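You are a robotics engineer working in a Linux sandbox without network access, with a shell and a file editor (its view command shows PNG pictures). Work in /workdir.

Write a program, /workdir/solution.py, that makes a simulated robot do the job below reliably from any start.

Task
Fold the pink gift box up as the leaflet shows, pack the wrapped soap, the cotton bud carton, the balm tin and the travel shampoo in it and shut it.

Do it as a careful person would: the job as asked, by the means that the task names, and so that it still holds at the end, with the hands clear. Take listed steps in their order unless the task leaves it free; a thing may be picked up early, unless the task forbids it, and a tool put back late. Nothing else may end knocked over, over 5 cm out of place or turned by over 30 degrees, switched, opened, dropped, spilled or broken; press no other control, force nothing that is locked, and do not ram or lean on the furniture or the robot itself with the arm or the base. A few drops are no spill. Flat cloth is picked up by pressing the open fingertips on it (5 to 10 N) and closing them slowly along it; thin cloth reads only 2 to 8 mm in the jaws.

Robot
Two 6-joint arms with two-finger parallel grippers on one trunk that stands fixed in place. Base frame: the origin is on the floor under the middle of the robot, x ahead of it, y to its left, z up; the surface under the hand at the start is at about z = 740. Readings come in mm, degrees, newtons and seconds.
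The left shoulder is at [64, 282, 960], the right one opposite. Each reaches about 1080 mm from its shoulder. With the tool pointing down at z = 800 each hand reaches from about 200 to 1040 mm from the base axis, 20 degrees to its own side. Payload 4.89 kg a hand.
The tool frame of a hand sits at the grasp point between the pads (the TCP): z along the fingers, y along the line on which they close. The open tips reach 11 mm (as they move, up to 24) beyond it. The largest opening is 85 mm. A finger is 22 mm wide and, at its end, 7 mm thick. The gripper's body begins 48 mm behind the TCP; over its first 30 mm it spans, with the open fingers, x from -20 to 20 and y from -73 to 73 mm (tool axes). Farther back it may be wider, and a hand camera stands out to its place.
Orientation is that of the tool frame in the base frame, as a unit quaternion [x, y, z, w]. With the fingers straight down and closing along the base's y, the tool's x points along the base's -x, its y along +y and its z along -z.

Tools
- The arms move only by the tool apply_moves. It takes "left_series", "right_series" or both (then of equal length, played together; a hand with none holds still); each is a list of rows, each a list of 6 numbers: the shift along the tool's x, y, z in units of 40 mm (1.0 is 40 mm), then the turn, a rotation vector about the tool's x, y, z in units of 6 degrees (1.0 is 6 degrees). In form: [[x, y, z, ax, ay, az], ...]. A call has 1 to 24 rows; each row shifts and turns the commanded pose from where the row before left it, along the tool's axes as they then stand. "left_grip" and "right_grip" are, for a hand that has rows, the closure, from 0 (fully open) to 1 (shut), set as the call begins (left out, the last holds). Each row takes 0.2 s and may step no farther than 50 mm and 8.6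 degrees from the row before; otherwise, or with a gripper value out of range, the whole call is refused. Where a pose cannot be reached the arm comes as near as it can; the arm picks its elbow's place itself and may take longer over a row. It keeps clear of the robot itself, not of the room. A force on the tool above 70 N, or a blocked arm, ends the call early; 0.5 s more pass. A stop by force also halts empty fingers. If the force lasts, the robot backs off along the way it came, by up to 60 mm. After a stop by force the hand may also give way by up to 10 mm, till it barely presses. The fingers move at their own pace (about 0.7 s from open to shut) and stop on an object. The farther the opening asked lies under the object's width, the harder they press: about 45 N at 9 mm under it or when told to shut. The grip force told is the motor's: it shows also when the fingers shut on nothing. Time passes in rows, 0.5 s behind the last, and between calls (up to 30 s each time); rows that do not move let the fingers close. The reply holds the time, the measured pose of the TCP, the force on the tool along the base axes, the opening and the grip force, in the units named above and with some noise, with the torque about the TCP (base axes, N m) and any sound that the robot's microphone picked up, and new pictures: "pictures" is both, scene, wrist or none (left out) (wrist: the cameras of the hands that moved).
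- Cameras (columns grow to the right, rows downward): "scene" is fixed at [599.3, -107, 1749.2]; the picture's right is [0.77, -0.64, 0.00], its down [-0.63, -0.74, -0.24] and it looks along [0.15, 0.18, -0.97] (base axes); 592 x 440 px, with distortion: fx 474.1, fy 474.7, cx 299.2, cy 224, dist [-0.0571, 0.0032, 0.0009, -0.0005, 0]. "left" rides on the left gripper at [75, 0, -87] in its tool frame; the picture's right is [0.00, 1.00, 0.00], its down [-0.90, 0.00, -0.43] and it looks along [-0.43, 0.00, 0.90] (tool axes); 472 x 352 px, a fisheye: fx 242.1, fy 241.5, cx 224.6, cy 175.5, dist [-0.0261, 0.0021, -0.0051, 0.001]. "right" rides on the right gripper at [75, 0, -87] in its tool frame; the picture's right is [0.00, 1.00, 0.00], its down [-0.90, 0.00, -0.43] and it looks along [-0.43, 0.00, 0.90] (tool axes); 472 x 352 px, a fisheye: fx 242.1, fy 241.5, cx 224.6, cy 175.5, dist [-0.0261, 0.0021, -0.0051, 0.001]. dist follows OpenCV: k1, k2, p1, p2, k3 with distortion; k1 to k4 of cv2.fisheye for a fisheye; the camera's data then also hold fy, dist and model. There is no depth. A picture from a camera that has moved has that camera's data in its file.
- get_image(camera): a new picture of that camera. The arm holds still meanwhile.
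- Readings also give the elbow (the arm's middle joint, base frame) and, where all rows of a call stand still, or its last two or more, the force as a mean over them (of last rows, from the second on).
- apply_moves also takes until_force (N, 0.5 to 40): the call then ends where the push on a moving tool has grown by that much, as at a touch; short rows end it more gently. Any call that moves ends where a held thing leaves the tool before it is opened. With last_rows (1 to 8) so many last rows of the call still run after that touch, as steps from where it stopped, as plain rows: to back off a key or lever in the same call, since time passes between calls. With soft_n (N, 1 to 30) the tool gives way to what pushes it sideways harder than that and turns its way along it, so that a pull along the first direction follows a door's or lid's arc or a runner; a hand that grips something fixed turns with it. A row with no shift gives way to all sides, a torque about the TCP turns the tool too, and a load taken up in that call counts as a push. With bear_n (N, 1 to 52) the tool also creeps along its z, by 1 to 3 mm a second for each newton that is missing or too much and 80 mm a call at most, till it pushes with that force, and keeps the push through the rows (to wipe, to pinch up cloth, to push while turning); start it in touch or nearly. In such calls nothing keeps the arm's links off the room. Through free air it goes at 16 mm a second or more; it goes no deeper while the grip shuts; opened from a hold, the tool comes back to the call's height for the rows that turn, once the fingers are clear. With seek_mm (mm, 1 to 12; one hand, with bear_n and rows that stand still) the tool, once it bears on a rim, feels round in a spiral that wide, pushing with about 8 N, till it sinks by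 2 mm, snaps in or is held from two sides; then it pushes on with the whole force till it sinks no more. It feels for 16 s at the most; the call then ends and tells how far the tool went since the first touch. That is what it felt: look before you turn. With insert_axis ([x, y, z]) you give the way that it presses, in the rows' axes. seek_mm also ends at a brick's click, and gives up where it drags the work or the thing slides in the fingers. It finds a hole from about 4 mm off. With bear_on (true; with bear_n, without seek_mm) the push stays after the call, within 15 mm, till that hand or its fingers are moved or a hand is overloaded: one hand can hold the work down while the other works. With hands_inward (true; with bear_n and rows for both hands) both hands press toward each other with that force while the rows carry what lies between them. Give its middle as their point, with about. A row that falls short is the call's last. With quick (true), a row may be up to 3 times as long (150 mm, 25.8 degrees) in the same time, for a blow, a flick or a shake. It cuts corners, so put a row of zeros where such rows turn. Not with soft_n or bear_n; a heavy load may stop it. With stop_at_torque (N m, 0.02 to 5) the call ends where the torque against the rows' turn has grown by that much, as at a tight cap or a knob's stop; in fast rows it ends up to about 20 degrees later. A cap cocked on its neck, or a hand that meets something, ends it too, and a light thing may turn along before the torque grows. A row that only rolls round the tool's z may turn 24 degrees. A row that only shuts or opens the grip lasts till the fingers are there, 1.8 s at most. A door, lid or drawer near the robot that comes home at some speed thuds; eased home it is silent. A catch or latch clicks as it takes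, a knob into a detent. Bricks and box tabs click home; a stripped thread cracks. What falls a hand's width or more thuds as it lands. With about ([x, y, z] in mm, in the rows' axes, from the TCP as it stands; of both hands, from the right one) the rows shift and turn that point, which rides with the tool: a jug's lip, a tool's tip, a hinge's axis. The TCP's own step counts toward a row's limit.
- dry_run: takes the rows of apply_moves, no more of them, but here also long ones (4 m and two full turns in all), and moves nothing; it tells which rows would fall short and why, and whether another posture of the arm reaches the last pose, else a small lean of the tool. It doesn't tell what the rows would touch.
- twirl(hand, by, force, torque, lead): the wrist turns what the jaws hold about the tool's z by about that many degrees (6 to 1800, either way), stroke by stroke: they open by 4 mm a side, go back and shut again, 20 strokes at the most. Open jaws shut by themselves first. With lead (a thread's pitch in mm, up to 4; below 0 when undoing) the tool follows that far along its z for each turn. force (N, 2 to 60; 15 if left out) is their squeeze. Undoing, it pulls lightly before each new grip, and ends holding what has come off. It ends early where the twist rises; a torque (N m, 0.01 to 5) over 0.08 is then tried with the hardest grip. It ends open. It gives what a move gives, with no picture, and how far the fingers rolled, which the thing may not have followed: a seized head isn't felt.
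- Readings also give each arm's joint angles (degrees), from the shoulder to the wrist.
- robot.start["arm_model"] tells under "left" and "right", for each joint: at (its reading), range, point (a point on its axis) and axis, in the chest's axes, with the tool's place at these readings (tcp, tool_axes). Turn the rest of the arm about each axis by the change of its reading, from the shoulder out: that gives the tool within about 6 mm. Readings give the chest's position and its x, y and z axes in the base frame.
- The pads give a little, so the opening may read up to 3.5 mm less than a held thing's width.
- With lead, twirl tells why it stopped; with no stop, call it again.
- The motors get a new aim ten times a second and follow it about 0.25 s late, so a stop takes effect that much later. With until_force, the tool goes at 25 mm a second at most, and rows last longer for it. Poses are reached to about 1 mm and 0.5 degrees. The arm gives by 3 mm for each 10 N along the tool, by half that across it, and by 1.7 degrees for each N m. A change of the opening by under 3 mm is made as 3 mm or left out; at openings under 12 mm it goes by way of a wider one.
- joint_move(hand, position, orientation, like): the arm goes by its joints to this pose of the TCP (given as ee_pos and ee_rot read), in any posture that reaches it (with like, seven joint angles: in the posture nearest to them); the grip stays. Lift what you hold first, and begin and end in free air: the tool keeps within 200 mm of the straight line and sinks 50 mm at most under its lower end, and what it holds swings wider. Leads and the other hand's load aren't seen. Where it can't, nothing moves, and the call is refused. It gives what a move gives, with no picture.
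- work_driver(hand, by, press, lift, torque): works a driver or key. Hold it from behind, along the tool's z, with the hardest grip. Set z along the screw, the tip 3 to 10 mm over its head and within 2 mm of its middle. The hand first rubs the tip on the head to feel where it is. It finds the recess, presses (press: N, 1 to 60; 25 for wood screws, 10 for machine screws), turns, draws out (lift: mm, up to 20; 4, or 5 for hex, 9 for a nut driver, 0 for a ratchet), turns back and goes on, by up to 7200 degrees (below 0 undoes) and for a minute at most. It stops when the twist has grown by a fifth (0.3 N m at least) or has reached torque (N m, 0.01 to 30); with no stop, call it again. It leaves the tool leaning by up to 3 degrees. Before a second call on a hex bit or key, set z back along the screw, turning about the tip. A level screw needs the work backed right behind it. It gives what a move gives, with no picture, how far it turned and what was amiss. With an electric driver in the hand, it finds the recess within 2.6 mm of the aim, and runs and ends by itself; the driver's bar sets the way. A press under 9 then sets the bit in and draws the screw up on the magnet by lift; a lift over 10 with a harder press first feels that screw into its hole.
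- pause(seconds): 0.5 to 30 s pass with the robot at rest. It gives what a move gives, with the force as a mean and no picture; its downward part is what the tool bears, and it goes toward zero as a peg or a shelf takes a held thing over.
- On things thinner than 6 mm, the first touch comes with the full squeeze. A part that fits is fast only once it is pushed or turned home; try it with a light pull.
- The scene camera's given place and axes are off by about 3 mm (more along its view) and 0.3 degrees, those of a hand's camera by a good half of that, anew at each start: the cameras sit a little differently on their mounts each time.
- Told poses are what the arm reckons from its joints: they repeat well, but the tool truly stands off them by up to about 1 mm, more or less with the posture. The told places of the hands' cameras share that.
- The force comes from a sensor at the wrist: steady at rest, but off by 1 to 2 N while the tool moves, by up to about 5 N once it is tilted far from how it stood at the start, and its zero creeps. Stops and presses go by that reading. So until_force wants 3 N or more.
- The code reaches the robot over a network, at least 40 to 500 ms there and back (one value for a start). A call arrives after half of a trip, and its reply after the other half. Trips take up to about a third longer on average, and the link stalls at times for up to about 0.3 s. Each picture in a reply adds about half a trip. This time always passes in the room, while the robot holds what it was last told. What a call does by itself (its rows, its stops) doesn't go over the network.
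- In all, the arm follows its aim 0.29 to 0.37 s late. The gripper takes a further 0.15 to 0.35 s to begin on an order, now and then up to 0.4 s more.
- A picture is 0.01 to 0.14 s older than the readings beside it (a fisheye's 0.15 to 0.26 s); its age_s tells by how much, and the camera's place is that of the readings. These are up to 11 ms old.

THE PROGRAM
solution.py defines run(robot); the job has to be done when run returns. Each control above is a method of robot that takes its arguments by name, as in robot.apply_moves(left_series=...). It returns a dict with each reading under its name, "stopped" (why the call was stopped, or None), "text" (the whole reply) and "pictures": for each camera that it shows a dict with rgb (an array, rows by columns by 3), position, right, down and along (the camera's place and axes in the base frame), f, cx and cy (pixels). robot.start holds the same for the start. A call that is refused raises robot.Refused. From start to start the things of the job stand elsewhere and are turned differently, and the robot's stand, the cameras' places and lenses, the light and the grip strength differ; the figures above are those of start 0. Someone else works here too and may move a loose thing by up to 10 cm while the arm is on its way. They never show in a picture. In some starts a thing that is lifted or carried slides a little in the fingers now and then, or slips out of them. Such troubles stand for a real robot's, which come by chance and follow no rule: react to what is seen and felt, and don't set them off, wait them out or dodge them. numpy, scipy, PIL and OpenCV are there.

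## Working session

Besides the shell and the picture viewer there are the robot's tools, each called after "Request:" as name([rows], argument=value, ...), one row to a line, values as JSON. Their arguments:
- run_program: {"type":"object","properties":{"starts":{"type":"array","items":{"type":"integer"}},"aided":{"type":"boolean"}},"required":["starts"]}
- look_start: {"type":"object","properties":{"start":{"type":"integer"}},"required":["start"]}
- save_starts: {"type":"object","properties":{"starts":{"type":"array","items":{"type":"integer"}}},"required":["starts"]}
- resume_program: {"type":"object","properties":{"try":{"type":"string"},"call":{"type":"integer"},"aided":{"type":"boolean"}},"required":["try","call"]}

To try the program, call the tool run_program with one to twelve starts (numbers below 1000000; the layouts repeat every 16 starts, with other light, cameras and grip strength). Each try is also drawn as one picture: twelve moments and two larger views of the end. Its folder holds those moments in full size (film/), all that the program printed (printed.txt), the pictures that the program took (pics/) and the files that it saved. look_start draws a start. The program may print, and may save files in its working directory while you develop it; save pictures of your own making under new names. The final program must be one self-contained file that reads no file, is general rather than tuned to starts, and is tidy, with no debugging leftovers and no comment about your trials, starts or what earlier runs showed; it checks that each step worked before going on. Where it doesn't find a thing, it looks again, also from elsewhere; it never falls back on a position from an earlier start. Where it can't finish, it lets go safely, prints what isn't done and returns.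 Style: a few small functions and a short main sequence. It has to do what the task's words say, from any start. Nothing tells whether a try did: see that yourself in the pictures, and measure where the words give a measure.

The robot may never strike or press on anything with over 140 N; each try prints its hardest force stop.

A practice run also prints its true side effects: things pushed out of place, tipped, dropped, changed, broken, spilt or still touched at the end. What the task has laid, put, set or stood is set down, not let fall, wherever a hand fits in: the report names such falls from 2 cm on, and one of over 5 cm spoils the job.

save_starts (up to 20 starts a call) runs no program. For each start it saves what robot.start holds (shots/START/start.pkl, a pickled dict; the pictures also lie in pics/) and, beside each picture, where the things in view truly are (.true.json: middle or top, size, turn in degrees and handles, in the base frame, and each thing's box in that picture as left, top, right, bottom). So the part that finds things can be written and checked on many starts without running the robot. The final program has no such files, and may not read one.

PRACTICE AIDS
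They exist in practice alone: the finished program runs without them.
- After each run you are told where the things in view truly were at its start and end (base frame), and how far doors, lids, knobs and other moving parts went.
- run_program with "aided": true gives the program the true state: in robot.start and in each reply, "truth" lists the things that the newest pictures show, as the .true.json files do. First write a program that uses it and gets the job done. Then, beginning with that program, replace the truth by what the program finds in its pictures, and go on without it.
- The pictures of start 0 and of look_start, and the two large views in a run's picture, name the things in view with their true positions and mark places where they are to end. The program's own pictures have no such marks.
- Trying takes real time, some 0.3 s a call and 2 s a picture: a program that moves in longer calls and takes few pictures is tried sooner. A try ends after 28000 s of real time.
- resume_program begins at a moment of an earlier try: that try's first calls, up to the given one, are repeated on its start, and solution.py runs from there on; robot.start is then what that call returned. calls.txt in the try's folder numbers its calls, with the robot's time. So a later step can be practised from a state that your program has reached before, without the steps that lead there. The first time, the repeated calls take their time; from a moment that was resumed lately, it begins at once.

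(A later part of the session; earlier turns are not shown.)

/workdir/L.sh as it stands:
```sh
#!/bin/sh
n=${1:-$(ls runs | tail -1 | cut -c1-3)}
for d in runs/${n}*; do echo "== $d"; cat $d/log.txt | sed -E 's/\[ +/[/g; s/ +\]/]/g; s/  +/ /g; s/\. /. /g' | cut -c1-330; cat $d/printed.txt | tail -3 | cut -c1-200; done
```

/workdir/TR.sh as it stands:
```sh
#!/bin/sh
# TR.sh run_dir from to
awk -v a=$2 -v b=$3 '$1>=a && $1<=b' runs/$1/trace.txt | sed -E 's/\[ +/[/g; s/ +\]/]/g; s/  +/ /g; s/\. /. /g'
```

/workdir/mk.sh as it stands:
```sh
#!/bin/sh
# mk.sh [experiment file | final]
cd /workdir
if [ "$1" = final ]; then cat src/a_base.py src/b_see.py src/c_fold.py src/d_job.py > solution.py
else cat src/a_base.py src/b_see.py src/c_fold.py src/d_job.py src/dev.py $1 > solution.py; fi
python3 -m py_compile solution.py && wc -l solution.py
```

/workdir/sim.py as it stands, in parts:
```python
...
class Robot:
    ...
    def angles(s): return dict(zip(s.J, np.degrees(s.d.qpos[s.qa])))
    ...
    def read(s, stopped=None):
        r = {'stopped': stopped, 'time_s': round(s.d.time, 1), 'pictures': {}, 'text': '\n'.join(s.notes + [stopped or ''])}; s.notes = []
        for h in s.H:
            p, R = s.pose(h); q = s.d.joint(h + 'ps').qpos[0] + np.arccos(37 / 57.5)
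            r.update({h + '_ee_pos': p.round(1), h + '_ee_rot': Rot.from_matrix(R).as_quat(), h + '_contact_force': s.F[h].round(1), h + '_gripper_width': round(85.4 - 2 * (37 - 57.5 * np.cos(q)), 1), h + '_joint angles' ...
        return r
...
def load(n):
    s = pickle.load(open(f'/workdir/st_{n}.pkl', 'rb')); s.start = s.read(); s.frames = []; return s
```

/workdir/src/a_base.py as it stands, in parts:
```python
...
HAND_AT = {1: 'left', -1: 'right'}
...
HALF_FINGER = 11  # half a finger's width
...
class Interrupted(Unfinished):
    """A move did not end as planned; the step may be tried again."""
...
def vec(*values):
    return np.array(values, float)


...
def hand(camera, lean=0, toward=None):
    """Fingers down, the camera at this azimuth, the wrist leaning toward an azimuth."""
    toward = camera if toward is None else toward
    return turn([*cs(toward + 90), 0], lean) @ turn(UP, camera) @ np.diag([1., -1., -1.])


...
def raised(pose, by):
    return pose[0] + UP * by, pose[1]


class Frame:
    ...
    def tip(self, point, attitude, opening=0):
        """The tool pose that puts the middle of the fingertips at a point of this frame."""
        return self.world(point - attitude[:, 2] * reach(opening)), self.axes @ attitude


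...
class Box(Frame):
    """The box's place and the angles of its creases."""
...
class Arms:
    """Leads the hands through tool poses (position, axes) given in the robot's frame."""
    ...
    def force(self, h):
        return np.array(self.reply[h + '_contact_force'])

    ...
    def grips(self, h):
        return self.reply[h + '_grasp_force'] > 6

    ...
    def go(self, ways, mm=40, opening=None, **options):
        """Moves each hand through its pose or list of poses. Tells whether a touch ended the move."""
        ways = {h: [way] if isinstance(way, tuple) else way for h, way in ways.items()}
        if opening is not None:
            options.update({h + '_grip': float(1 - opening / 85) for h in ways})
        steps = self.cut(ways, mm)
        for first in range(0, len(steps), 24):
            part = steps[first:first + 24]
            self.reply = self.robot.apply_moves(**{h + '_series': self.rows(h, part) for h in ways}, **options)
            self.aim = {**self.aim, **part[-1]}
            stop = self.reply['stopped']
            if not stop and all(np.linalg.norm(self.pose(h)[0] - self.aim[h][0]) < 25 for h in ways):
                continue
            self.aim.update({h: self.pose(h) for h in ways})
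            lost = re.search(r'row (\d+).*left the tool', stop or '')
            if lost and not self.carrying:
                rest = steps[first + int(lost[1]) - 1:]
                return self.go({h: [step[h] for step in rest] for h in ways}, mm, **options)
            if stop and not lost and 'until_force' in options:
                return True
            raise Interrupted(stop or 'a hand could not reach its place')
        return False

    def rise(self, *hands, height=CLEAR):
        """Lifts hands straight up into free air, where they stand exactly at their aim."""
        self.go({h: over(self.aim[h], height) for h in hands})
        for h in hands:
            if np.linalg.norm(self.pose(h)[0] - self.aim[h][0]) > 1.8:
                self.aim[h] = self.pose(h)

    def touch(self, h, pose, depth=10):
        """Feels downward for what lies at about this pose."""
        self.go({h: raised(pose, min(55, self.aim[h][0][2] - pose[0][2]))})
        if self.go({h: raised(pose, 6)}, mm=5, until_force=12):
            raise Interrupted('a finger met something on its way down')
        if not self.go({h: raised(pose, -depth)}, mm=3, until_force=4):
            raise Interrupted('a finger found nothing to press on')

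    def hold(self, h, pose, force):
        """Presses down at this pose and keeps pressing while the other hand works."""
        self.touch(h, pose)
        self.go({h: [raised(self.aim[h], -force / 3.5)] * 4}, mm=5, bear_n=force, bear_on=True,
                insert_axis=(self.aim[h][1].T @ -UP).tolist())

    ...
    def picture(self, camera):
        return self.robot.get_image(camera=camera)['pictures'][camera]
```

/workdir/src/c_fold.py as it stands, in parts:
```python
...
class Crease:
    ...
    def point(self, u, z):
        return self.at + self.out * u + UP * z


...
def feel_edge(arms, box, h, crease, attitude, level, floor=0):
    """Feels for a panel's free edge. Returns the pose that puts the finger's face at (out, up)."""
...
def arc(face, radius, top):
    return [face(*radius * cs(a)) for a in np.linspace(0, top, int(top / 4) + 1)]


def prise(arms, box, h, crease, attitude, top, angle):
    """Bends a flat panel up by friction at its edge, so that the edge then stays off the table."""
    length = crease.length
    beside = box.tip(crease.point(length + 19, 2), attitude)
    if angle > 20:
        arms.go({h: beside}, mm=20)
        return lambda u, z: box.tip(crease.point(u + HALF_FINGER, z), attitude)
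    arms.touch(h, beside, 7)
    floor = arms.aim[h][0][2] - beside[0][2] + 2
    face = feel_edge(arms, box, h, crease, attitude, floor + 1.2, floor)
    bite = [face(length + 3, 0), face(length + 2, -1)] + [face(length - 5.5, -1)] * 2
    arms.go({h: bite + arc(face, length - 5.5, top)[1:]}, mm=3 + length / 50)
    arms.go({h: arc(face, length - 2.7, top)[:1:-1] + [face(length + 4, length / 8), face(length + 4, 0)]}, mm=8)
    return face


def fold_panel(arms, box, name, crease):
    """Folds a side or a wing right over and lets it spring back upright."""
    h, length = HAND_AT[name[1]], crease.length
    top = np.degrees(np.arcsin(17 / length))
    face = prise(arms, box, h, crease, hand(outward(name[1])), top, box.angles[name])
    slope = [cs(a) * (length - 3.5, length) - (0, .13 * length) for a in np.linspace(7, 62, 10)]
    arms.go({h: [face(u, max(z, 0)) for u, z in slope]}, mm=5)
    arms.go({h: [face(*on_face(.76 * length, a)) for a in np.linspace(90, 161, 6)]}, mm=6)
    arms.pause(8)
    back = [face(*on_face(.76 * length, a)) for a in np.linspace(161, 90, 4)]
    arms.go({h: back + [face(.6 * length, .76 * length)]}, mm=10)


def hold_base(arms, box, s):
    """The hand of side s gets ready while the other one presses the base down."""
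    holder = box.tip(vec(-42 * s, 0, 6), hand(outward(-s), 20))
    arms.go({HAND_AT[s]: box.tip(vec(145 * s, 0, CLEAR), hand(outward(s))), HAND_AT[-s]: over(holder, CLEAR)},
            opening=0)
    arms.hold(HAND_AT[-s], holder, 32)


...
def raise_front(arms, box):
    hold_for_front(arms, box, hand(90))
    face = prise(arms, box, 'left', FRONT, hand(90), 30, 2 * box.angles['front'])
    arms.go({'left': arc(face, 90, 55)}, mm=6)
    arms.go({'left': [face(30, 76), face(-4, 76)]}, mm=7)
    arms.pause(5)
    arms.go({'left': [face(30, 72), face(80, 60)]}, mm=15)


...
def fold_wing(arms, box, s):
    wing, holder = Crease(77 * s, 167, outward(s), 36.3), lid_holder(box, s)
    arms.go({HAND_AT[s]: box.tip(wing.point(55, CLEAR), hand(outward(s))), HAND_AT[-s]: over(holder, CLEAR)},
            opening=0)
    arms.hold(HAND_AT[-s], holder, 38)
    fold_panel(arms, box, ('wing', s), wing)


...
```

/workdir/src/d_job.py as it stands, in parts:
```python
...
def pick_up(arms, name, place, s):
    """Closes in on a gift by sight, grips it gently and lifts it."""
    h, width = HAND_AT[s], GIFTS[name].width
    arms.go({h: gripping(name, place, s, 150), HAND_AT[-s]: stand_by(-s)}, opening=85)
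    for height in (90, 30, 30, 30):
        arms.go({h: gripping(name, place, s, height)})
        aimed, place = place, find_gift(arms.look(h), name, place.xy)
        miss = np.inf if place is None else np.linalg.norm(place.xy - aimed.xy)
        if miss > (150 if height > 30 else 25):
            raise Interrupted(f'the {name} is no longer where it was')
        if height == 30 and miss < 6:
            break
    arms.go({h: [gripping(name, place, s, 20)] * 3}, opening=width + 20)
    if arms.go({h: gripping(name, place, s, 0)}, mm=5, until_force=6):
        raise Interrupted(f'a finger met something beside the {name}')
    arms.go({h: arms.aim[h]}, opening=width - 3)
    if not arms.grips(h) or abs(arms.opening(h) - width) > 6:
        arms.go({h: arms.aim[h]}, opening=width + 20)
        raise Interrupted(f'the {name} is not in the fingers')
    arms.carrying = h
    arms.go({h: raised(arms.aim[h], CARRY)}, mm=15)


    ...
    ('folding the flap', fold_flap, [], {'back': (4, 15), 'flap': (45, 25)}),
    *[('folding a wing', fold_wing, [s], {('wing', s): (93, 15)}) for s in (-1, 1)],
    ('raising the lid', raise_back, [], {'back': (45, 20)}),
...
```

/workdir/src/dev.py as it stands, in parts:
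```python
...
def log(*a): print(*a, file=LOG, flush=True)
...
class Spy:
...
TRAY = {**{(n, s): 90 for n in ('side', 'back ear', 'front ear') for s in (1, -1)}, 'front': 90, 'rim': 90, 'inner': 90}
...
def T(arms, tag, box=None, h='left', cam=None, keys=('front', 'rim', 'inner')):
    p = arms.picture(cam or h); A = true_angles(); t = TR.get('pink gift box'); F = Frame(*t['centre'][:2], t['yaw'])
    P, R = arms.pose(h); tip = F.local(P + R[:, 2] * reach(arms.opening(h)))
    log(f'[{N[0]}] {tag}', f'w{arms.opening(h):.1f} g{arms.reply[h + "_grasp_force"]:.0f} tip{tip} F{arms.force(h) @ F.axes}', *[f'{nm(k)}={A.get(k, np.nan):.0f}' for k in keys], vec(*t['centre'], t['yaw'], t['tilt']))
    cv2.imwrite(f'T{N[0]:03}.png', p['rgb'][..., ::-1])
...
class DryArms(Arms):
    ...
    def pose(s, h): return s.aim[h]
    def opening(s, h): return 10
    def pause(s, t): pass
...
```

```bash
cd /workdir && ./L.sh 029; ./TR.sh 029_start3 10 32 | cut -d' ' -f1,4- | cut -c1-200
```

```text
== runs/029_start3
[14] push2.75 w0.0 g34 tip[137.7 -0.2 0.3] F[6.7 0.9 3.1] s+=-0 [652. 1. 741. 91. 0.]
[16] push5.5 w0.0 g34 tip[137.4 0.5 0.4] F[12.8 -0.8 3.3] s+=-0 [653. 1. 741. 91. 0.]
[18] arc2 w0.0 g34 tip[137.3 0.4 0.7] F[12.5 -1.2 0.1] s+=1 [653. 1. 741. 91. 0.]
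[20] arc4 w0.0 g34 tip[137.2 0.5 2.1] F[10.9 -0.2 -0.4] s+=2 [653. 1. 741. 91. 0.]
[22] arc7 w0.0 g34 tip[136.9 0.5 4.3] F[10.6 0.6 -0.9] s+=5 [653. 1. 741. 91. 0.]
[24] arc10 w0.0 g34 tip[137.5 0.7 5.8] F[10.5 0.7 -1.] s+=7 [653. 0. 741. 91. 0.]
[26] arc14 w0.0 g33 tip[136.7 0.4 8.4] F[11.2 -0.4 -1.6] s+=11 [653. 0. 741. 91. 0.]
[28] arc18 w0.0 g34 tip[136.2 0.5 11.9] F[12.1 0.1 -0.5] s+=0 [653. 0. 741. 91. 0.]
[30] arc22 w0.0 g35 tip[130.5 0.6 15.4] F[0.3 0.3 0.] s+=0 [653. 0. 741. 91. 0.]
[32] off w0.0 g36 tip[146.9 0.6 10.7] F[-0.5 0.4 0.4] s+=0 [653. 0. 741. 91. 0.]
[46] push4.0 w0.0 g34 tip[-137.9 0.8 0.1] F[-10.6 0.5 1.4] s-=-0 [654. 0. 741. 91. 0.]
[48] push8.0 w0.0 g34 tip[-138.3 0.4 0.2] F[-18.9 0.4 4.2] s-=-0 [654. 1. 741. 91. 0.]
[50] arc2 w0.0 g34 tip[-138. 0.4 1.2] F[-18.4 -1.4 -0.3] s-=1 [654. 1. 741. 91. 0.]
[52] arc4 w0.0 g34 tip[-137.7 0.4 2.3] F[-18.9 -1.5 -0.3] s-=3 [654. 1. 741. 91. 0.]
[54] arc7 w0.0 g34 tip[-138.4 0.5 3.6] F[-16.7 -0.4 -0.5] s-=5 [654. 2. 741. 91. 0.]
[56] arc10 w0.0 g34 tip[-138. 0.6 5.7] F[-18.1 -2. 0.3] s-=7 [654. 2. 741. 91. 0.]
[58] arc14 w0.0 g33 tip[-137.1 0.5 8.3] F[-16. -0.3 0.] s-=11 [654. 2. 741. 91. 0.]
[60] arc18 w0.0 g34 tip[-136.7 0.7 10.4] F[-16.5 -0.2 -0.1] s-=13 [654. 2. 741. 91. 0.]
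[62] arc22 w0.0 g34 tip[-135.9 0.8 13.9] F[-17.4 -1.4 0.7] s-=18 [654. 2. 741. 91. 0.]
[64] off w0.0 g31 tip[-147.2 1.7 10.1] F[0.8 -0.3 0.9] s-=3 [654. 2. 741. 91. 0.]
real 174s
10 L[145.5 -0.4 0.7] F[-0. -0.1 0.2] w0.0 g35 R[-42.4 -0.7 6.] F[-1.4 6.9 31.8] w0.0 g34 
11 L[137.8 -0.1 1.] F[0.6 0.3 0.] w0.0 g34 R[-42.4 -0.8 6.] F[-1.1 6.6 31.8] w0.0 g34 STOP
12 L[140. -0.3 0.3] F[-0.4 1. 1.9] w0.0 g35 R[-42.2 -0.8 6.] F[-1.1 6.4 31.4] w0.0 g34 
13 L[137.7 -0.2 0.3] F[6.7 0.9 3.1] w0.0 g34 R[-42.2 -0.8 6.] F[-1.2 6. 31.4] w0.0 g34 
15 L[137.4 -0.5 0.4] F[12.8 -0.8 3.3] w0.0 g34 R[-42.5 -1.1 6.] F[-2. 5.5 31.3] w0.0 g33 
17 L[137.3 0.4 0.7] F[12.5 -1.2 0.1] w0.0 g34 R[-42.6 -0.2 6.] F[-2.7 5.6 31.6] w0.0 g34 
19 L[137.2 0.5 2.1] F[10.9 -0.2 -0.4] w0.0 g34 R[-43. -0.1 6.1] F[-3. 5.5 31.4] w0.0 g34 
21 L[136.9 0.5 4.3] F[10.6 0.6 -0.9] w0.0 g34 R[-43.1 -0.2 6.1] F[-3.3 5.4 31.5] w0.0 g34 
23 L[136.5 0.7 5.8] F[10.5 0.7 -1.] w0.0 g34 R[-43.2 -0.3 6.1] F[-3.3 5.3 31.2] w0.0 g34 
25 L[136.7 0.4 8.4] F[11.2 -0.4 -1.6] w0.0 g33 R[-42.3 -0.4 6.1] F[-3.6 4.9 31.3] w0.0 g34 
27 L[136.2 0.5 11.9] F[12.1 0.1 -0.5] w0.0 g34 R[-42.5 -0.6 6.] F[-3.9 4.5 31.] w0.0 g34 
29 L[130.5 0.6 15.4] F[0.3 0.3 0.] w0.0 g35 R[-42.4 -0.5 6.1] F[-3.5 4.4 31.4] w0.0 g34 
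31 L[146.9 0.6 10.7] F[-0.5 0.4 0.4] w0.0 g36 R[-42.4 -0.6 6.1] F[-3.3 4.3 31.2] w0.0 g34 
```

```bash
cd /workdir
cat > x4.py <<'EOF'
def experiment(robot):
    arms = Arms(Spy(robot)); arms.picture('left'); t = TR['pink gift box']; b = Box(*t['centre'][:2], t['yaw'], {**TRAY, 'flap': 45})
    _go = arms.go
    def go(ways, *a, **k):
        r = _go(ways, *a, **k); log(N[0], np.array(arms.reply['left_joint angles']), arms.reply['stopped'])
        if traceback.extract_stack()[-2].name in ('feel_edge',): raise Unfinished
        return r
    arms.go = go
    with suppress(Unfinished): fold_wing(arms, b, 1)
    T(arms, 'x', cam='scene')
EOF
./mk.sh x4.py; sed -n 252,270p runs/027_start2/calls.txt | tr '\n' ';'
```

```text
1137 solution.py
252 497.0 s apply_moves;253 499.5 s apply_moves;254 500.6 s pause;255 500.7 s get_image;256 500.9 s get_image;257 501.7 s get_image;258 504.0 s apply_moves;259 505.2 s apply_moves;260 507.9 s apply_moves;261 509.5 s apply_moves;262 511.4 s apply_moves;263 513.5 s apply_moves;264 516.2 s apply_moves;265 517.8 s apply_moves;266 518.8 s apply_moves;267 521.1 s apply_moves;268 525.1 s apply_moves;269 527.3 s apply_moves;270 530.2 s apply_moves;
```

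Request:
resume_program(try="027_start2", call=254, aided=true)

```text
start 2: the program ran to its end; ended at 517 s after 11 calls; force stops 0; side effects: gift box lid is still touched; picture: runs/030_start2/film.png
truly, at the start (base frame, mm): pink gift box middle [623.0, -136.0, 741.0], turned 92.0 degrees; wrapped soap middle [679.0, 134.0, 749.0], turned 177.0 degrees; pink gift box inside top [621.0, -136.0, 743.0], turned 92.0 degrees; cotton bud carton middle [657.0, 367.0, 749.0], turned -39.0 degrees; balm tin middle [522.0, -422.0, 749.0], turned 56.0 degrees; travel shampoo middle [634.0, -316.0, 749.0], turned 82.0 degrees; pink gift box left front ear middle [721.0, -236.0, 741.0], turned to -0.0 degrees (shut 90.0, open 0.0); pink gift box left side middle [627.0, -240.0, 741.0], turned to 0.0 degrees (shut 90.0, open 0.0); pink gift box left back ear middle [536.0, -244.0, 741.0], turned to 0.0 degrees (shut 90.0, open 0.0); pink gift box right back ear middle [528.0, -36.0, 741.0], turned to 0.0 degrees (shut 90.0, open 0.0); pink gift box right side middle [619.0, -32.0, 741.0], turned to 0.0 degrees (shut 90.0, open 0.0); pink gift box front wall middle [715.0, -132.0, 741.0], turned to -0.0 degrees (shut 90.0, open 0.0); pink gift box right lid wing middle [438.0, -50.0, 741.0], turned to 0.0 degrees (shut 90.0, open 0.0); pink gift box wall top middle [740.0, -131.0, 741.0], turned to -0.0 degrees (shut 90.0, open 0.0); pink gift box inner wall middle [766.0, -130.0, 741.0], turned to 0.0 degrees (shut 90.0, open 0.0); pink gift box right front ear middle [713.0, -28.0, 741.0], turned to -0.0 degrees (shut 90.0, open 0.0)
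truly, at the end (base frame, mm): pink gift box middle [514.0, 86.0, 752.0], turned 90.0 degrees; wrapped soap middle [539.0, 321.0, 749.0], turned 180.0 degrees; pink gift box inside top [512.0, 86.0, 753.0], turned 90.0 degrees; cotton bud carton middle [657.0, 367.0, 749.0], turned -39.0 degrees; balm tin middle [522.0, -422.0, 749.0], turned 56.0 degrees; travel shampoo middle [634.0, -316.0, 749.0], turned 82.0 degrees; pink gift box lid middle [336.0, 87.0, 741.0], turned to 0.0 degrees (shut 90.0, open 0.0); pink gift box right lid wing middle [334.0, 181.0, 742.0], turned to 0.3 degrees (shut 90.0, open 0.0); pink gift box left lid wing middle [333.0, 11.0, 758.0], turned to 94.3 degrees (shut 90.0, open 0.0); pink gift box back wall middle [423.0, 86.0, 741.0], turned to 8.3 degrees (shut 90.0, open 0.0); pink gift box left back ear middle [447.0, 30.0, 764.0], turned to 94.2 degrees (shut 90.0, open 0.0); pink gift box lid flap middle [260.0, 87.0, 755.0], turned to 46.9 degrees (shut 90.0, open 0.0); pink gift box right back ear middle [448.0, 142.0, 764.0], turned to 94.8 degrees (shut 90.0, open 0.0); pink gift box left side middle [510.0, 5.0, 774.0], turned to 90.0 degrees (shut 90.0, open 0.0); pink gift box right side middle [511.0, 168.0, 774.0], turned to 90.0 degrees (shut 90.0, open 0.0); pink gift box inner wall middle [572.0, 86.0, 783.0], turned to 84.2 degrees (shut 90.0, open 0.0)
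truly, parts that move: pink gift box left front ear turns from 90 (shut) to 0 (open) degrees: -0 at the start, -62.7 to 148.6 on the way, 89.6 at the end; pink gift box left side turns from 90 (shut) to 0 (open) degrees: 0 at the start, 0 to 155.8 on the way, 90 at the end; pink gift box left back ear turns from 90 (shut) to 0 (open) degrees: 0 at the start, -62.7 to 159.3 on the way, 94.2 at the end; pink gift box right back ear turns from 90 (shut) to 0 (open) degrees: 0 at the start, -63.8 to 160.6 on the way, 94.8 at the end; pink gift box right side turns from 90 (shut) to 0 (open) degrees: 0 at the start, 0 to 156.1 on the way, 90 at the end; pink gift box front wall turns from 90 (shut) to 0 (open) degrees: -0 at the start, -0 to 90.6 on the way, 89.4 at the end; pink gift box right lid wing turns from 90 (shut) to 0 (open) degrees: 0 at the start, 0 to 0.3 on the way, 0.3 at the end; pink gift box wall top turns from 90 (shut) to 0 (open) degrees: -0 at the start, -0 to 98.1 on the way, 94.9 at the end
```

```bash
cd /workdir && ./L.sh 030; ./TR.sh 030_start2 0 32 | cut -c1-200
```

```text
== runs/030_start2
2 [12.6 -10.8 0. 139.8 129.2 90. -77.6] None
3 [12.6 -10.8 0. 139.8 129.2 90. -77.7] None
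4 [12.6 -10.8 0. 139.8 129.2 90. -77.7] None
5 [12.6 -10.8 0. 139.8 129.2 90. -77.7] stopped in row 5 (right hand): the force on the tool changed by as much as was asked; the commanded pose now lies on the row's line, as far along as the tool got
6 [12.6 -10.8 0. 139.8 129.2 90. -77.7] None
7 [12.6 0.1 0. 145.1 145.3 90. -77.7] None
8 [12.5 10.7 0. 147.4 158.2 90. -77.8] None
9 [12.5 12.8 0. 147.6 160.5 90. -77.8] stopped in row 5 (left hand): the force on the tool changed by as much as was asked; the commanded pose now lies on the row's line, as far along as the tool got
10 [12.6 12.4 0. 147.7 160.3 90. -77.6] None
[11] x w0.0 g19 tip[132.2 166.2 1.4] F[0.2 1. 0.2] front=nan rim=95 inner=84 [514. 86. 752. 90. 8.]
real 29s
2 502.7 experiment:1136>fold_wing:639 L[132.2 166.3 125.3] F[0.7 0.5 0.1] w0.0 g18 R[-19.5 166.5 128.9] F[-1.3 1.4 1.1] w0.0 g20 
3 503.8 hold:240>touch:232 L[132.1 166. 125.3] F[0.5 1. 0.6] w0.0 g19 R[-19.6 167. 65.2] F[-0.7 1.1 1.] w0.0 g21 
4 506.6 hold:240>touch:233 L[132.1 166. 125.3] F[0.7 1.2 0.8] w0.0 g19 R[-19.7 167. 16.1] F[-0.9 1.2 1.] w0.0 g21 
5 508.3 hold:240>touch:235 L[132.1 166. 125.3] F[0.8 1.1 0.6] w0.0 g19 R[-19.9 167.3 8.6] F[-0.7 1.4 2.5] w0.0 g21 STOP
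6 510.2 fold_wing:641>hold:241 L[132. 165.5 125.6] F[0.7 1. 0.8] w0.0 g19 R[-20. 166.1 7.8] F[-3.7 8.2 36.5] w0.0 g16 
7 511.4 prise:482>touch:232 L[132.4 166.1 58.] F[0.4 1. 0.9] w0.0 g20 R[-19.9 166.1 7.8] F[-3.3 8.1 36.6] w0.0 g16 
8 514.1 prise:482>touch:233 L[132.7 165.4 8.7] F[-0. 1.5 -0.2] w0.0 g19 R[-19.9 166.1 7.8] F[-3.4 8.3 36.9] w0.0 g16 
9 515.8 prise:482>touch:235 L[132.5 165.1 0.] F[-0.2 1.1 0.5] w0.0 g20 R[-19.9 166. 7.8] F[-4.4 8.4 37.3] w0.0 g16 STOP
10 516.8 prise:484>feel_edge:464 L[132.2 166.2 1.4] F[0.2 1. 0.2] w0.0 g19 R[-19.9 166. 7.8] F[-3.6 7.7 36.7] w0.0 g16 
```

```bash
cd /workdir && cat > x4.py <<'EOF'
def experiment(robot):
    arms = Arms(Spy(robot)); arms.picture('left'); 
    if robot.start['time_s'] > 400:
        box = Box(*pickle.load(open('/workdir/runs/027_start2/w257.pkl', 'rb'))['box']) if 0 else Box(512.3, 86.3, 89.6)
        arms.go({'left': box.tip(vec(132, 167, 40), hand(0))})
        for mm in (3, 1.5):
            for dy in (0, 2, 4, 8, 14):
                p = box.tip(vec(132.3, 167 + dy, 2), hand(0)); arms.go({'left': raised(p, 25)}); arms.go({'left': raised(p, 6)}, mm=5, until_force=12)
                arms.go({'left': raised(p, -7)}, mm=mm, until_force=4); log(mm, dy, (arms.reply['stopped'] or '')[:90], arms.pose('left')[0], np.array(arms.reply['left_joint angles']))
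        return
EOF
./mk.sh x4.py; python3 -c "
import pickle; print(pickle.load(open('/workdir/runs/027_start2/w257.pkl','rb'))['box'][:3])"; grep -h "w[0-9.]* g" runs/02[89]*/trace.txt | head -0; python3 - <<'EOF'
import pickle
st=pickle.load(open('/workdir/shots/0/start.pkl','rb')); print(st['arm_model']['left']['range'])
import json,glob
for s in (0,7,2,3):
    T={}
    for f in glob.glob(f'/workdir/shots/{s}/pics/*.true.json'): T.update({t['name']:t for t in json.load(open(f))['things']})
    print(s,[(n,T[n].get('size')) for n in T if not n.startswith('pink gift box ')])
EOF
```

```text
1137 solution.py
(np.float64(513.0523729975033), np.float64(86.28106826870405), np.float64(89.4862281353768))
[[-170.0, 170.0], [-95.0, 112.0], [0.0, 0.0], [2.0, 164.0], [-66.0, 273.0], [-170.0, 170.0], [-175.0, 175.0]]
0 [('pink gift box', [163.0, 138.0, 3.0]), ('wrapped soap', [62.0, 40.0, 19.0]), ('cotton bud carton', [76.0, 38.0, 18.0]), ('balm tin', [41.0, 41.0, 18.0]), ('travel shampoo', [34.0, 70.0, 19.0])]
7 [('pink gift box', [163.0, 138.0, 3.0]), ('wrapped soap', [62.0, 40.0, 19.0]), ('cotton bud carton', [76.0, 38.0, 18.0]), ('balm tin', [41.0, 41.0, 18.0]), ('travel shampoo', [34.0, 70.0, 19.0])]
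2 [('pink gift box', [163.0, 138.0, 3.0]), ('wrapped soap', [62.0, 40.0, 19.0]), ('cotton bud carton', [76.0, 38.0, 18.0]), ('balm tin', [41.0, 41.0, 18.0]), ('travel shampoo', [34.0, 70.0, 19.0])]
3 [('pink gift box', [163.0, 138.0, 3.0]), ('wrapped soap', [62.0, 40.0, 19.0]), ('cotton bud carton', [76.0, 38.0, 18.0]), ('balm tin', [41.0, 41.0, 18.0]), ('travel shampoo', [34.0, 70.0, 19.0])]
```

Request:
resume_program(try="027_start2", call=254, aided=true)

```text
start 2: the program ran to its end; ended at 548 s after 32 calls; force stops 0; side effects: none; picture: runs/031_start2/film.png
truly, at the start (base frame, mm): pink gift box middle [623.0, -136.0, 741.0], turned 92.0 degrees; wrapped soap middle [679.0, 134.0, 749.0], turned 177.0 degrees; pink gift box inside top [621.0, -136.0, 743.0], turned 92.0 degrees; cotton bud carton middle [657.0, 367.0, 749.0], turned -39.0 degrees; balm tin middle [522.0, -422.0, 749.0], turned 56.0 degrees; travel shampoo middle [634.0, -316.0, 749.0], turned 82.0 degrees; pink gift box left front ear middle [721.0, -236.0, 741.0], turned to -0.0 degrees (shut 90.0, open 0.0); pink gift box left side middle [627.0, -240.0, 741.0], turned to 0.0 degrees (shut 90.0, open 0.0); pink gift box left back ear middle [536.0, -244.0, 741.0], turned to 0.0 degrees (shut 90.0, open 0.0); pink gift box right back ear middle [528.0, -36.0, 741.0], turned to 0.0 degrees (shut 90.0, open 0.0); pink gift box right side middle [619.0, -32.0, 741.0], turned to 0.0 degrees (shut 90.0, open 0.0); pink gift box front wall middle [715.0, -132.0, 741.0], turned to -0.0 degrees (shut 90.0, open 0.0); pink gift box right lid wing middle [438.0, -50.0, 741.0], turned to 0.0 degrees (shut 90.0, open 0.0); pink gift box wall top middle [740.0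, -131.0, 741.0], turned to -0.0 degrees (shut 90.0, open 0.0); pink gift box inner wall middle [766.0, -130.0, 741.0], turned to 0.0 degrees (shut 90.0, open 0.0); pink gift box right front ear middle [713.0, -28.0, 741.0], turned to -0.0 degrees (shut 90.0, open 0.0)
truly, at the end (base frame, mm): pink gift box middle [515.0, 86.0, 741.0], turned 90.0 degrees; wrapped soap middle [539.0, 321.0, 749.0], turned 180.0 degrees; pink gift box inside top [513.0, 86.0, 743.0], turned 90.0 degrees; cotton bud carton middle [657.0, 367.0, 749.0], turned -39.0 degrees; travel shampoo middle [634.0, -316.0, 749.0], turned 82.0 degrees; pink gift box right lid wing middle [335.0, 181.0, 758.0], turned to 0.3 degrees (shut 90.0, open 0.0); pink gift box lid middle [338.0, 87.0, 757.0], turned to 0.0 degrees (shut 90.0, open 0.0); pink gift box right back ear middle [451.0, 142.0, 764.0], turned to 94.8 degrees (shut 90.0, open 0.0); pink gift box lid flap middle [264.0, 87.0, 781.0], turned to 46.9 degrees (shut 90.0, open 0.0); pink gift box back wall middle [423.0, 86.0, 745.0], turned to 8.2 degrees (shut 90.0, open 0.0); pink gift box right side middle [515.0, 167.0, 764.0], turned to 90.0 degrees (shut 90.0, open 0.0); pink gift box left side middle [514.0, 5.0, 764.0], turned to 90.0 degrees (shut 90.0, open 0.0); pink gift box left back ear middle [451.0, 30.0, 764.0], turned to 94.2 degrees (shut 90.0, open 0.0); pink gift box left lid wing middle [337.0, 11.0, 774.0], turned to 94.3 degrees (shut 90.0, open 0.0); pink gift box wall top middle [581.0, 86.0, 786.0], turned to 94.9 degrees (shut 90.0, open 0.0); pink gift box inner wall middle [577.0, 86.0, 764.0], turned to 84.2 degrees (shut 90.0, open 0.0)
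truly, parts that move: pink gift box left front ear turns from 90 (shut) to 0 (open) degrees: -0 at the start, -0 to -0 on the way, -0 at the end; pink gift box left side turns from 90 (shut) to 0 (open) degrees: 0 at the start, 0 to 90 on the way, 90 at the end; pink gift box left back ear turns from 90 (shut) to 0 (open) degrees: 0 at the start, 0 to 94.2 on the way, 94.2 at the end; pink gift box right back ear turns from 90 (shut) to 0 (open) degrees: 0 at the start, 0 to 94.8 on the way, 94.8 at the end; pink gift box right side turns from 90 (shut) to 0 (open) degrees: 0 at the start, 0 to 90 on the way, 90 at the end; pink gift box front wall turns from 90 (shut) to 0 (open) degrees: -0 at the start, -0 to 89.4 on the way, 89.4 at the end; pink gift box right lid wing turns from 90 (shut) to 0 (open) degrees: 0 at the start, 0 to 0.3 on the way, 0.3 at the end; pink gift box wall top turns from 90 (shut) to 0 (open) degrees: -0 at the start, -0 to 94.9 on the way, 94.9 at the end
```

```bash
cd /workdir && ./L.sh 031
```

```text
== runs/031_start2
3 0 stopped in row 5 (left hand): the force on the tool changed by as much as was asked; the c [347.3 219.6 763.6] [12.4 12.5 0. 147.9 160.4 90. -77.9]
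3 2 stopped in row 5 (left hand): the force on the tool changed by as much as was asked; the c [343.6 220.3 763.7] [12.5 12.2 0. 148.4 160.5 90. -78.4]
3 4 stopped in row 5 (left hand): the force on the tool changed by as much as was asked; the c [342.5 219.5 763.6] [12.6 12.1 0. 148.4 160.5 90. -77.7]
3 8 stopped in row 5 (left hand): the force on the tool changed by as much as was asked; the c [337.6 220. 763.7] [12.7 11.7 0. 149.1 160.8 90. -77.6]
3 14 stopped in row 5 (left hand): the force on the tool changed by as much as was asked; the c [332.6 219.4 763.8] [13. 11.4 0. 149.7 161.1 90. -77.3]
1.5 0 stopped in row 8 (left hand): the force on the tool changed by as much as was asked; the c [346.4 219.6 763.8] [12.4 12.4 0. 148. 160.4 90. -77.9]
1.5 2 stopped in row 8 (left hand): the force on the tool changed by as much as was asked; the c [344.2 219.9 763.7] [12.5 12.2 0. 148.3 160.5 90. -77.9]
1.5 4 stopped in row 8 (left hand): the force on the tool changed by as much as was asked; the c [342.1 220.1 763.7] [12.5 12.1 0. 148.6 160.6 90. -78.3]
1.5 8 stopped in row 9 (left hand): the force on the tool changed by as much as was asked; the c [338.4 219.7 763.6] [12.7 11.8 0. 149.1 161.1 90. -77.6]
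1.5 14 stopped in row 8 (left hand): the force on the tool changed by as much as was asked; the c [332.5 219.9 763.8] [12.9 11.3 0. 149.9 161.4 90. -77.4]
real 57s
```

```bash
cd /workdir && cat > x4.py <<'EOF'
def experiment(robot):
    arms = Arms(Spy(robot))
    if robot.start['time_s'] > 400:
        log(robot.start['text'][:900]); T(arms, 'a', cam='left'); T(arms, 'b', cam='right'); return
    T(arms, 'closed', h='right')
    for w in (48, 37, 48, 35, 48, 33, 48, 30, 60):
        arms.go({'right': arms.aim['right']}, opening=w); a = arms.opening('right'), arms.reply['right_grasp_force']; arms.pause(.6); log(w, a, arms.opening('right'), arms.reply['right_grasp_force'])
    arms.rise('right'); arms.go({'right': arms.aim['right']}, opening=0); T(arms, 'shut', h='right')
EOF
./mk.sh x4.py
```

```text
1135 solution.py
```

Request:
resume_program(try="027_start2", call=265, aided=true)

```text
start 2: the program ran to its end; ended at 518 s after 2 calls; force stops 1, the hardest at 72 N; side effects: gift box lid is still touched; picture: runs/032_start2/film.png
truly, at the start (base frame, mm): pink gift box middle [623.0, -136.0, 741.0], turned 92.0 degrees; wrapped soap middle [679.0, 134.0, 749.0], turned 177.0 degrees; pink gift box inside top [621.0, -136.0, 743.0], turned 92.0 degrees; cotton bud carton middle [657.0, 367.0, 749.0], turned -39.0 degrees; balm tin middle [522.0, -422.0, 749.0], turned 56.0 degrees; travel shampoo middle [634.0, -316.0, 749.0], turned 82.0 degrees; pink gift box left front ear middle [721.0, -236.0, 741.0], turned to -0.0 degrees (shut 90.0, open 0.0); pink gift box left side middle [627.0, -240.0, 741.0], turned to 0.0 degrees (shut 90.0, open 0.0); pink gift box left back ear middle [536.0, -244.0, 741.0], turned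 to 0.0 degrees (shut 90.0, open 0.0); pink gift box right back ear middle [528.0, -36.0, 741.0], turned to 0.0 degrees (shut 90.0, open 0.0); pink gift box right side middle [619.0, -32.0, 741.0], turned to 0.0 degrees (shut 90.0, open 0.0); pink gift box front wall middle [715.0, -132.0, 741.0], turned to -0.0 degrees (shut 90.0, open 0.0); pink gift box right lid wing middle [438.0, -50.0, 741.0], turned to 0.0 degrees (shut 90.0, open 0.0); pink gift box wall top middle [740.0, -131.0, 741.0], turned to -0.0 degrees (shut 90.0, open 0.0); pink gift box inner wall middle [766.0, -130.0, 741.0], turned to 0.0 degrees (shut 90.0, open 0.0); pink gift box right front ear middle [713.0, -28.0, 741.0], turned to -0.0 degrees (shut 90.0, open 0.0)
truly, at the end (base frame, mm): pink gift box middle [514.0, 86.0, 751.0], turned 90.0 degrees; wrapped soap middle [539.0, 321.0, 749.0], turned 180.0 degrees; pink gift box inside top [512.0, 86.0, 753.0], turned 90.0 degrees; cotton bud carton middle [657.0, 367.0, 749.0], turned -39.0 degrees; balm tin middle [522.0, -422.0, 749.0], turned 56.0 degrees; travel shampoo middle [634.0, -316.0, 749.0], turned 82.0 degrees; pink gift box lid middle [336.0, 87.0, 741.0], turned to -0.0 degrees (shut 90.0, open 0.0); pink gift box right lid wing middle [334.0, 181.0, 742.0], turned to 0.3 degrees (shut 90.0, open 0.0); pink gift box left lid wing middle [333.0, 11.0, 758.0], turned to 94.3 degrees (shut 90.0, open 0.0); pink gift box back wall middle [423.0, 86.0, 741.0], turned to 8.3 degrees (shut 90.0, open 0.0); pink gift box lid flap middle [260.0, 87.0, 755.0], turned to 46.9 degrees (shut 90.0, open 0.0); pink gift box left back ear middle [447.0, 30.0, 764.0], turned to 94.2 degrees (shut 90.0, open 0.0); pink gift box right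 back ear middle [448.0, 142.0, 764.0], turned to 94.8 degrees (shut 90.0, open 0.0); pink gift box left side middle [510.0, 5.0, 774.0], turned to 90.0 degrees (shut 90.0, open 0.0); pink gift box right side middle [511.0, 168.0, 774.0], turned to 90.0 degrees (shut 90.0, open 0.0); pink gift box inner wall middle [572.0, 86.0, 782.0], turned to 84.2 degrees (shut 90.0, open 0.0)
truly, parts that move: pink gift box left front ear turns from 90 (shut) to 0 (open) degrees: -0 at the start, -0 to -0 on the way, -0 at the end; pink gift box left side turns from 90 (shut) to 0 (open) degrees: 0 at the start, 0 to 90 on the way, 90 at the end; pink gift box left back ear turns from 90 (shut) to 0 (open) degrees: 0 at the start, 0 to 94.2 on the way, 94.2 at the end; pink gift box right back ear turns from 90 (shut) to 0 (open) degrees: 0 at the start, 0 to 94.8 on the way, 94.8 at the end; pink gift box right side turns from 90 (shut) to 0 (open) degrees: 0 at the start, 0 to 90 on the way, 90 at the end; pink gift box front wall turns from 90 (shut) to 0 (open) degrees: -0 at the start, -0 to 89.4 on the way, 89.4 at the end; pink gift box right lid wing turns from 90 (shut) to 0 (open) degrees: 0 at the start, 0 to 0.3 on the way, 0.3 at the end; pink gift box wall top turns from 90 (shut) to 0 (open) degrees: -0 at the start, -0 to 94.9 on the way, 94.8 at the end
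```

Request:
resume_program(try="027_start7", call=24, aided=true)

```text
start 7: the program ran to its end; ended at 53 s after 22 calls; force stops 0; side effects: none; picture: runs/033_start7/film.png
truly, at the start (base frame, mm): pink gift box middle [754.0, 7.0, 741.0], turned 62.0 degrees; wrapped soap middle [775.0, 273.0, 749.0], turned -41.0 degrees; pink gift box inside top [752.0, 8.0, 743.0], turned 62.0 degrees; cotton bud carton middle [904.0, 372.0, 749.0], turned -142.0 degrees; balm tin middle [644.0, -200.0, 749.0], turned 27.0 degrees; travel shampoo middle [808.0, -385.0, 749.0], turned 176.0 degrees; pink gift box right lid wing middle [637.0, 174.0, 741.0], turned to 0.0 degrees (shut 90.0, open 0.0); pink gift box lid flap middle [523.0, 127.0, 741.0], turned to 0.0 degrees (shut 90.0, open 0.0); pink gift box lid middle [596.0, 89.0, 741.0], turned to 0.0 degrees (shut 90.0, open 0.0); pink gift box right back ear middle [721.0, 141.0, 741.0], turned to 0.0 degrees (shut 90.0, open 0.0); pink gift box left side middle [706.0, -85.0, 741.0], turned to 0.0 degrees (shut 90.0, open 0.0); pink gift box back wall middle [672.0, 50.0, 741.0], turned to -0.0 degrees (shut 90.0, open 0.0); pink gift box left front ear middle [789.0, -129.0, 741.0], turned to -0.0 degrees (shut 90.0, open 0.0); pink gift box left lid wing middle [550.0, 8.0, 741.0], turned to 0.0 degrees (shut 90.0, open 0.0); pink gift box left back ear middle [625.0, -43.0, 741.0], turned to 0.0 degrees (shut 90.0, open 0.0); pink gift box right side middle [802.0, 100.0, 741.0], turned to 0.0 degrees (shut 90.0, open 0.0)
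truly, at the end (base frame, mm): pink gift box middle [754.0, 7.0, 741.0], turned 62.0 degrees; wrapped soap middle [775.0, 273.0, 749.0], turned -41.0 degrees; pink gift box inside top [752.0, 8.0, 743.0], turned 62.0 degrees; cotton bud carton middle [904.0, 372.0, 749.0], turned -142.0 degrees; balm tin middle [644.0, -200.0, 749.0], turned 27.0 degrees; travel shampoo middle [808.0, -385.0, 749.0], turned 176.0 degrees; pink gift box left side middle [706.0, -85.0, 741.0], turned to 0.0 degrees (shut 90.0, open 0.0); pink gift box left back ear middle [625.0, -43.0, 741.0], turned to 0.0 degrees (shut 90.0, open 0.0); pink gift box left front ear middle [789.0, -129.0, 741.0], turned to -0.0 degrees (shut 90.0, open 0.0); pink gift box left lid wing middle [550.0, 8.0, 741.0], turned to 0.0 degrees (shut 90.0, open 0.0); pink gift box right lid wing middle [637.0, 174.0, 741.0], turned to 0.0 degrees (shut 90.0, open 0.0); pink gift box back wall middle [672.0, 50.0, 741.0], turned to -0.0 degrees (shut 90.0, open 0.0); pink gift box front wall middle [835.0, -35.0, 741.0], turned to -0.0 degrees (shut 90.0, open 0.0); pink gift box wall top middle [858.0, -47.0, 741.0], turned to -0.0 degrees (shut 90.0, open 0.0); pink gift box lid flap middle [523.0, 127.0, 741.0], turned to 0.0 degrees (shut 90.0, open 0.0); pink gift box inner wall middle [881.0, -59.0, 741.0], turned to 0.0 degrees (shut 90.0, open 0.0)
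truly, parts that move: pink gift box right lid wing turns from 90 (shut) to 0 (open) degrees: 0 at the start, 0 to 0 on the way, 0 at the end; pink gift box lid flap turns from 90 (shut) to 0 (open) degrees: 0 at the start, 0 to 0 on the way, 0 at the end; pink gift box lid turns from 90 (shut) to 0 (open) degrees: 0 at the start, 0 to 0 on the way, 0 at the end; pink gift box right back ear turns from 90 (shut) to 0 (open) degrees: 0 at the start, 0 to 0 on the way, 0 at the end; pink gift box left side turns from 90 (shut) to 0 (open) degrees: 0 at the start, 0 to 0 on the way, 0 at the end; pink gift box back wall turns from 90 (shut) to 0 (open) degrees: -0 at the start, -0 to -0 on the way, -0 at the end; pink gift box left front ear turns from 90 (shut) to 0 (open) degrees: -0 at the start, -0 to -0 on the way, -0 at the end; pink gift box left lid wing turns from 90 (shut) to 0 (open) degrees: 0 at the start, 0 to 0 on the way, 0 at the end
```

```bash
cd /workdir && ./L.sh 032; ./L.sh 033
```

```text
== runs/032_start2
time_s: 517.8
left_ee_pos: [348.3, 220.1, 764.2]
left_ee_rot: [0.711, 0.703, -0.001, -0.001]
left_contact_force: [0.6, 0.6, 0.9]
left_torque: [-0.09, 0.01, 0.02]
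left_gripper_width: 0.0
left_grasp_force: 19.0
left_joint angles: [12.2, 12.4, 0.0, 147.7, 160.0, 90.0, -78.4]
left_elbow: [147.0, 394.0, 1375.0]
right_ee_pos: [349.1, 55.8, 768.9]
right_ee_rot: [-0.682, 0.683, 0.238, 0.111]
right_contact_force: [-2.1, -0.1, 3.7]
right_torque: [0.05, -0.19, -0.12]
right_gripper_width: 0.0
right_grasp_force: 21.1
right_joint angles: [31.6, 30.6, 0.0, 126.1, 163.5, 60.3, -56.5]
right_elbow: [241.0, -301.1, 1326.2]
left joints allow a turn about the tool's z of: [90.0, -250.0]
chest position: [0.1, 0.0, 959.9]
chest axes: [[1.0, 0.0001, 0.0001], [-0.0001, 1.0, 0.0], [-0.0001, 0.0, 1.0]]
stops so far: 1, the hardest at 72 N
stopped in row 5 (left hand): the force on the tool passed its limit at 72 N
[1] a w0.0 g19 tip[134.1 165.8 0.4] F[0.6 -0.6 0.9] front=nan rim=95 inner=84 [514. 86. 751. 90. 8.]
[2] b w0.0 g19 tip[134.1 165.8 0.4] F[0.6 -0.6 0.9] front=nan rim=95 inner=84 [514. 86. 751. 90. 8.]
real 2s
== runs/033_start7
[1] closed w40.8 g4 tip[-234.1 -0.2 5.4] F[0. -0.1 0.6] front=-0 rim=-0 inner=0 [754. 7. 741. 62. 0.]
48 (48.3, 0.0) 48.3 0.1
37 (40.8, 6.4) 40.8 6.0
48 (48.0, 0.2) 48.0 0.1
35 (40.8, 21.4) 40.8 20.9
48 (48.3, 0.0) 48.3 0.0
33 (40.8, 22.1) 40.8 21.5
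48 (48.9, 0.1) 48.9 0.0
30 (40.8, 21.7) 40.8 22.0
60 (60.3, 0.1) 60.3 0.0
[22] shut w0.0 g18 tip[-234.4 0.3 125.4] F[-0.5 -0.1 0.1] front=-0 rim=-0 inner=0 [754. 7. 741. 62. 0.]
real 37s
```

```bash
cd /workdir
python3 - <<'EOF'
p='src/a_base.py'; s=open(p).read()
s=s.replace("_grasp_force'] > 6","_grasp_force'] > 2")
s=s.replace("            if stop and not lost and 'until_force' in options:","            if stop and 'as was asked' in stop:")
s=s.replace("raised(pose, -depth)}, mm=3, until_force=4)","raised(pose, -depth)}, mm=1.5, until_force=4)")
open(p,'w').write(s)
p='src/c_fold.py'; s=open(p).read()
old=s[s.index('def prise'):s.index('def fold_panel')]
new='''def prise(arms, box, h, crease, attitude, top, angle, push):
    """Bends a flat panel up by friction at its edge, so that the edge then stays off the table."""
    length = crease.length
    beside = box.tip(crease.point(length + 19, 2), attitude)
    if angle > 20:
        arms.go({h: beside}, mm=20)
        return lambda u, z: box.tip(crease.point(u + HALF_FINGER, z), attitude)
    arms.touch(h, beside, 7)
    floor = arms.aim[h][0][2] - beside[0][2] + 2
    for radius in length - push - vec(0, 1.5, 3):
        face = feel_edge(arms, box, h, crease, attitude, floor + 1.2, floor)
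        free = arms.force(h)
        bite = [face(length + 3, 0), face(length + 2, -1)] + [face(radius, -1)] * 2
        arms.go({h: bite + arc(face, radius, top)[1:]}, mm=3 + length / 50)
        caught = (arms.force(h) - free) @ box.axes @ crease.out > 3
        back = arc(face, length - 2.7, top)[:1:-1] if caught else [face(length + 6, 20)]
        arms.go({h: back + [face(length + 4, length / 8), face(length + 4, 0)]}, mm=8)
        if caught:
            return face
    raise Interrupted('the card slipped off the finger')


'''
s=s.replace(old,new)
s=s.replace("top, box.angles[name])","top, box.angles[name], 8.5)").replace("2 * box.angles['front'])","2 * box.angles['front'], 5.5)")
s=s.replace('''def hold_base(arms, box, s):''','''def hold_base(arms, box, s, force):''').replace("arms.hold(HAND_AT[-s], holder, 32)","arms.hold(HAND_AT[-s], holder, force)")
s=s.replace('''    hold_base(arms, box, s)
    fold_panel''','''    hold_base(arms, box, s, 47)
    fold_panel''').replace("    hold_base(arms, box, s)\n","    hold_base(arms, box, s, 32)\n").replace("arms.hold(HAND_AT[-s], holder, 38)","arms.hold(HAND_AT[-s], holder, 47)")
open(p,'w').write(s)
p='src/d_job.py'; s=open(p).read()
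s=s.replace("opening=width - 3)","opening=width - 3.5)")
s=s.replace("{('wing', s): (93, 15)})","{('wing', s): (93, 20), 'back': (8, 20)})")
open(p,'w').write(s)
EOF
./mk.sh
```

```text
1133 solution.py
```

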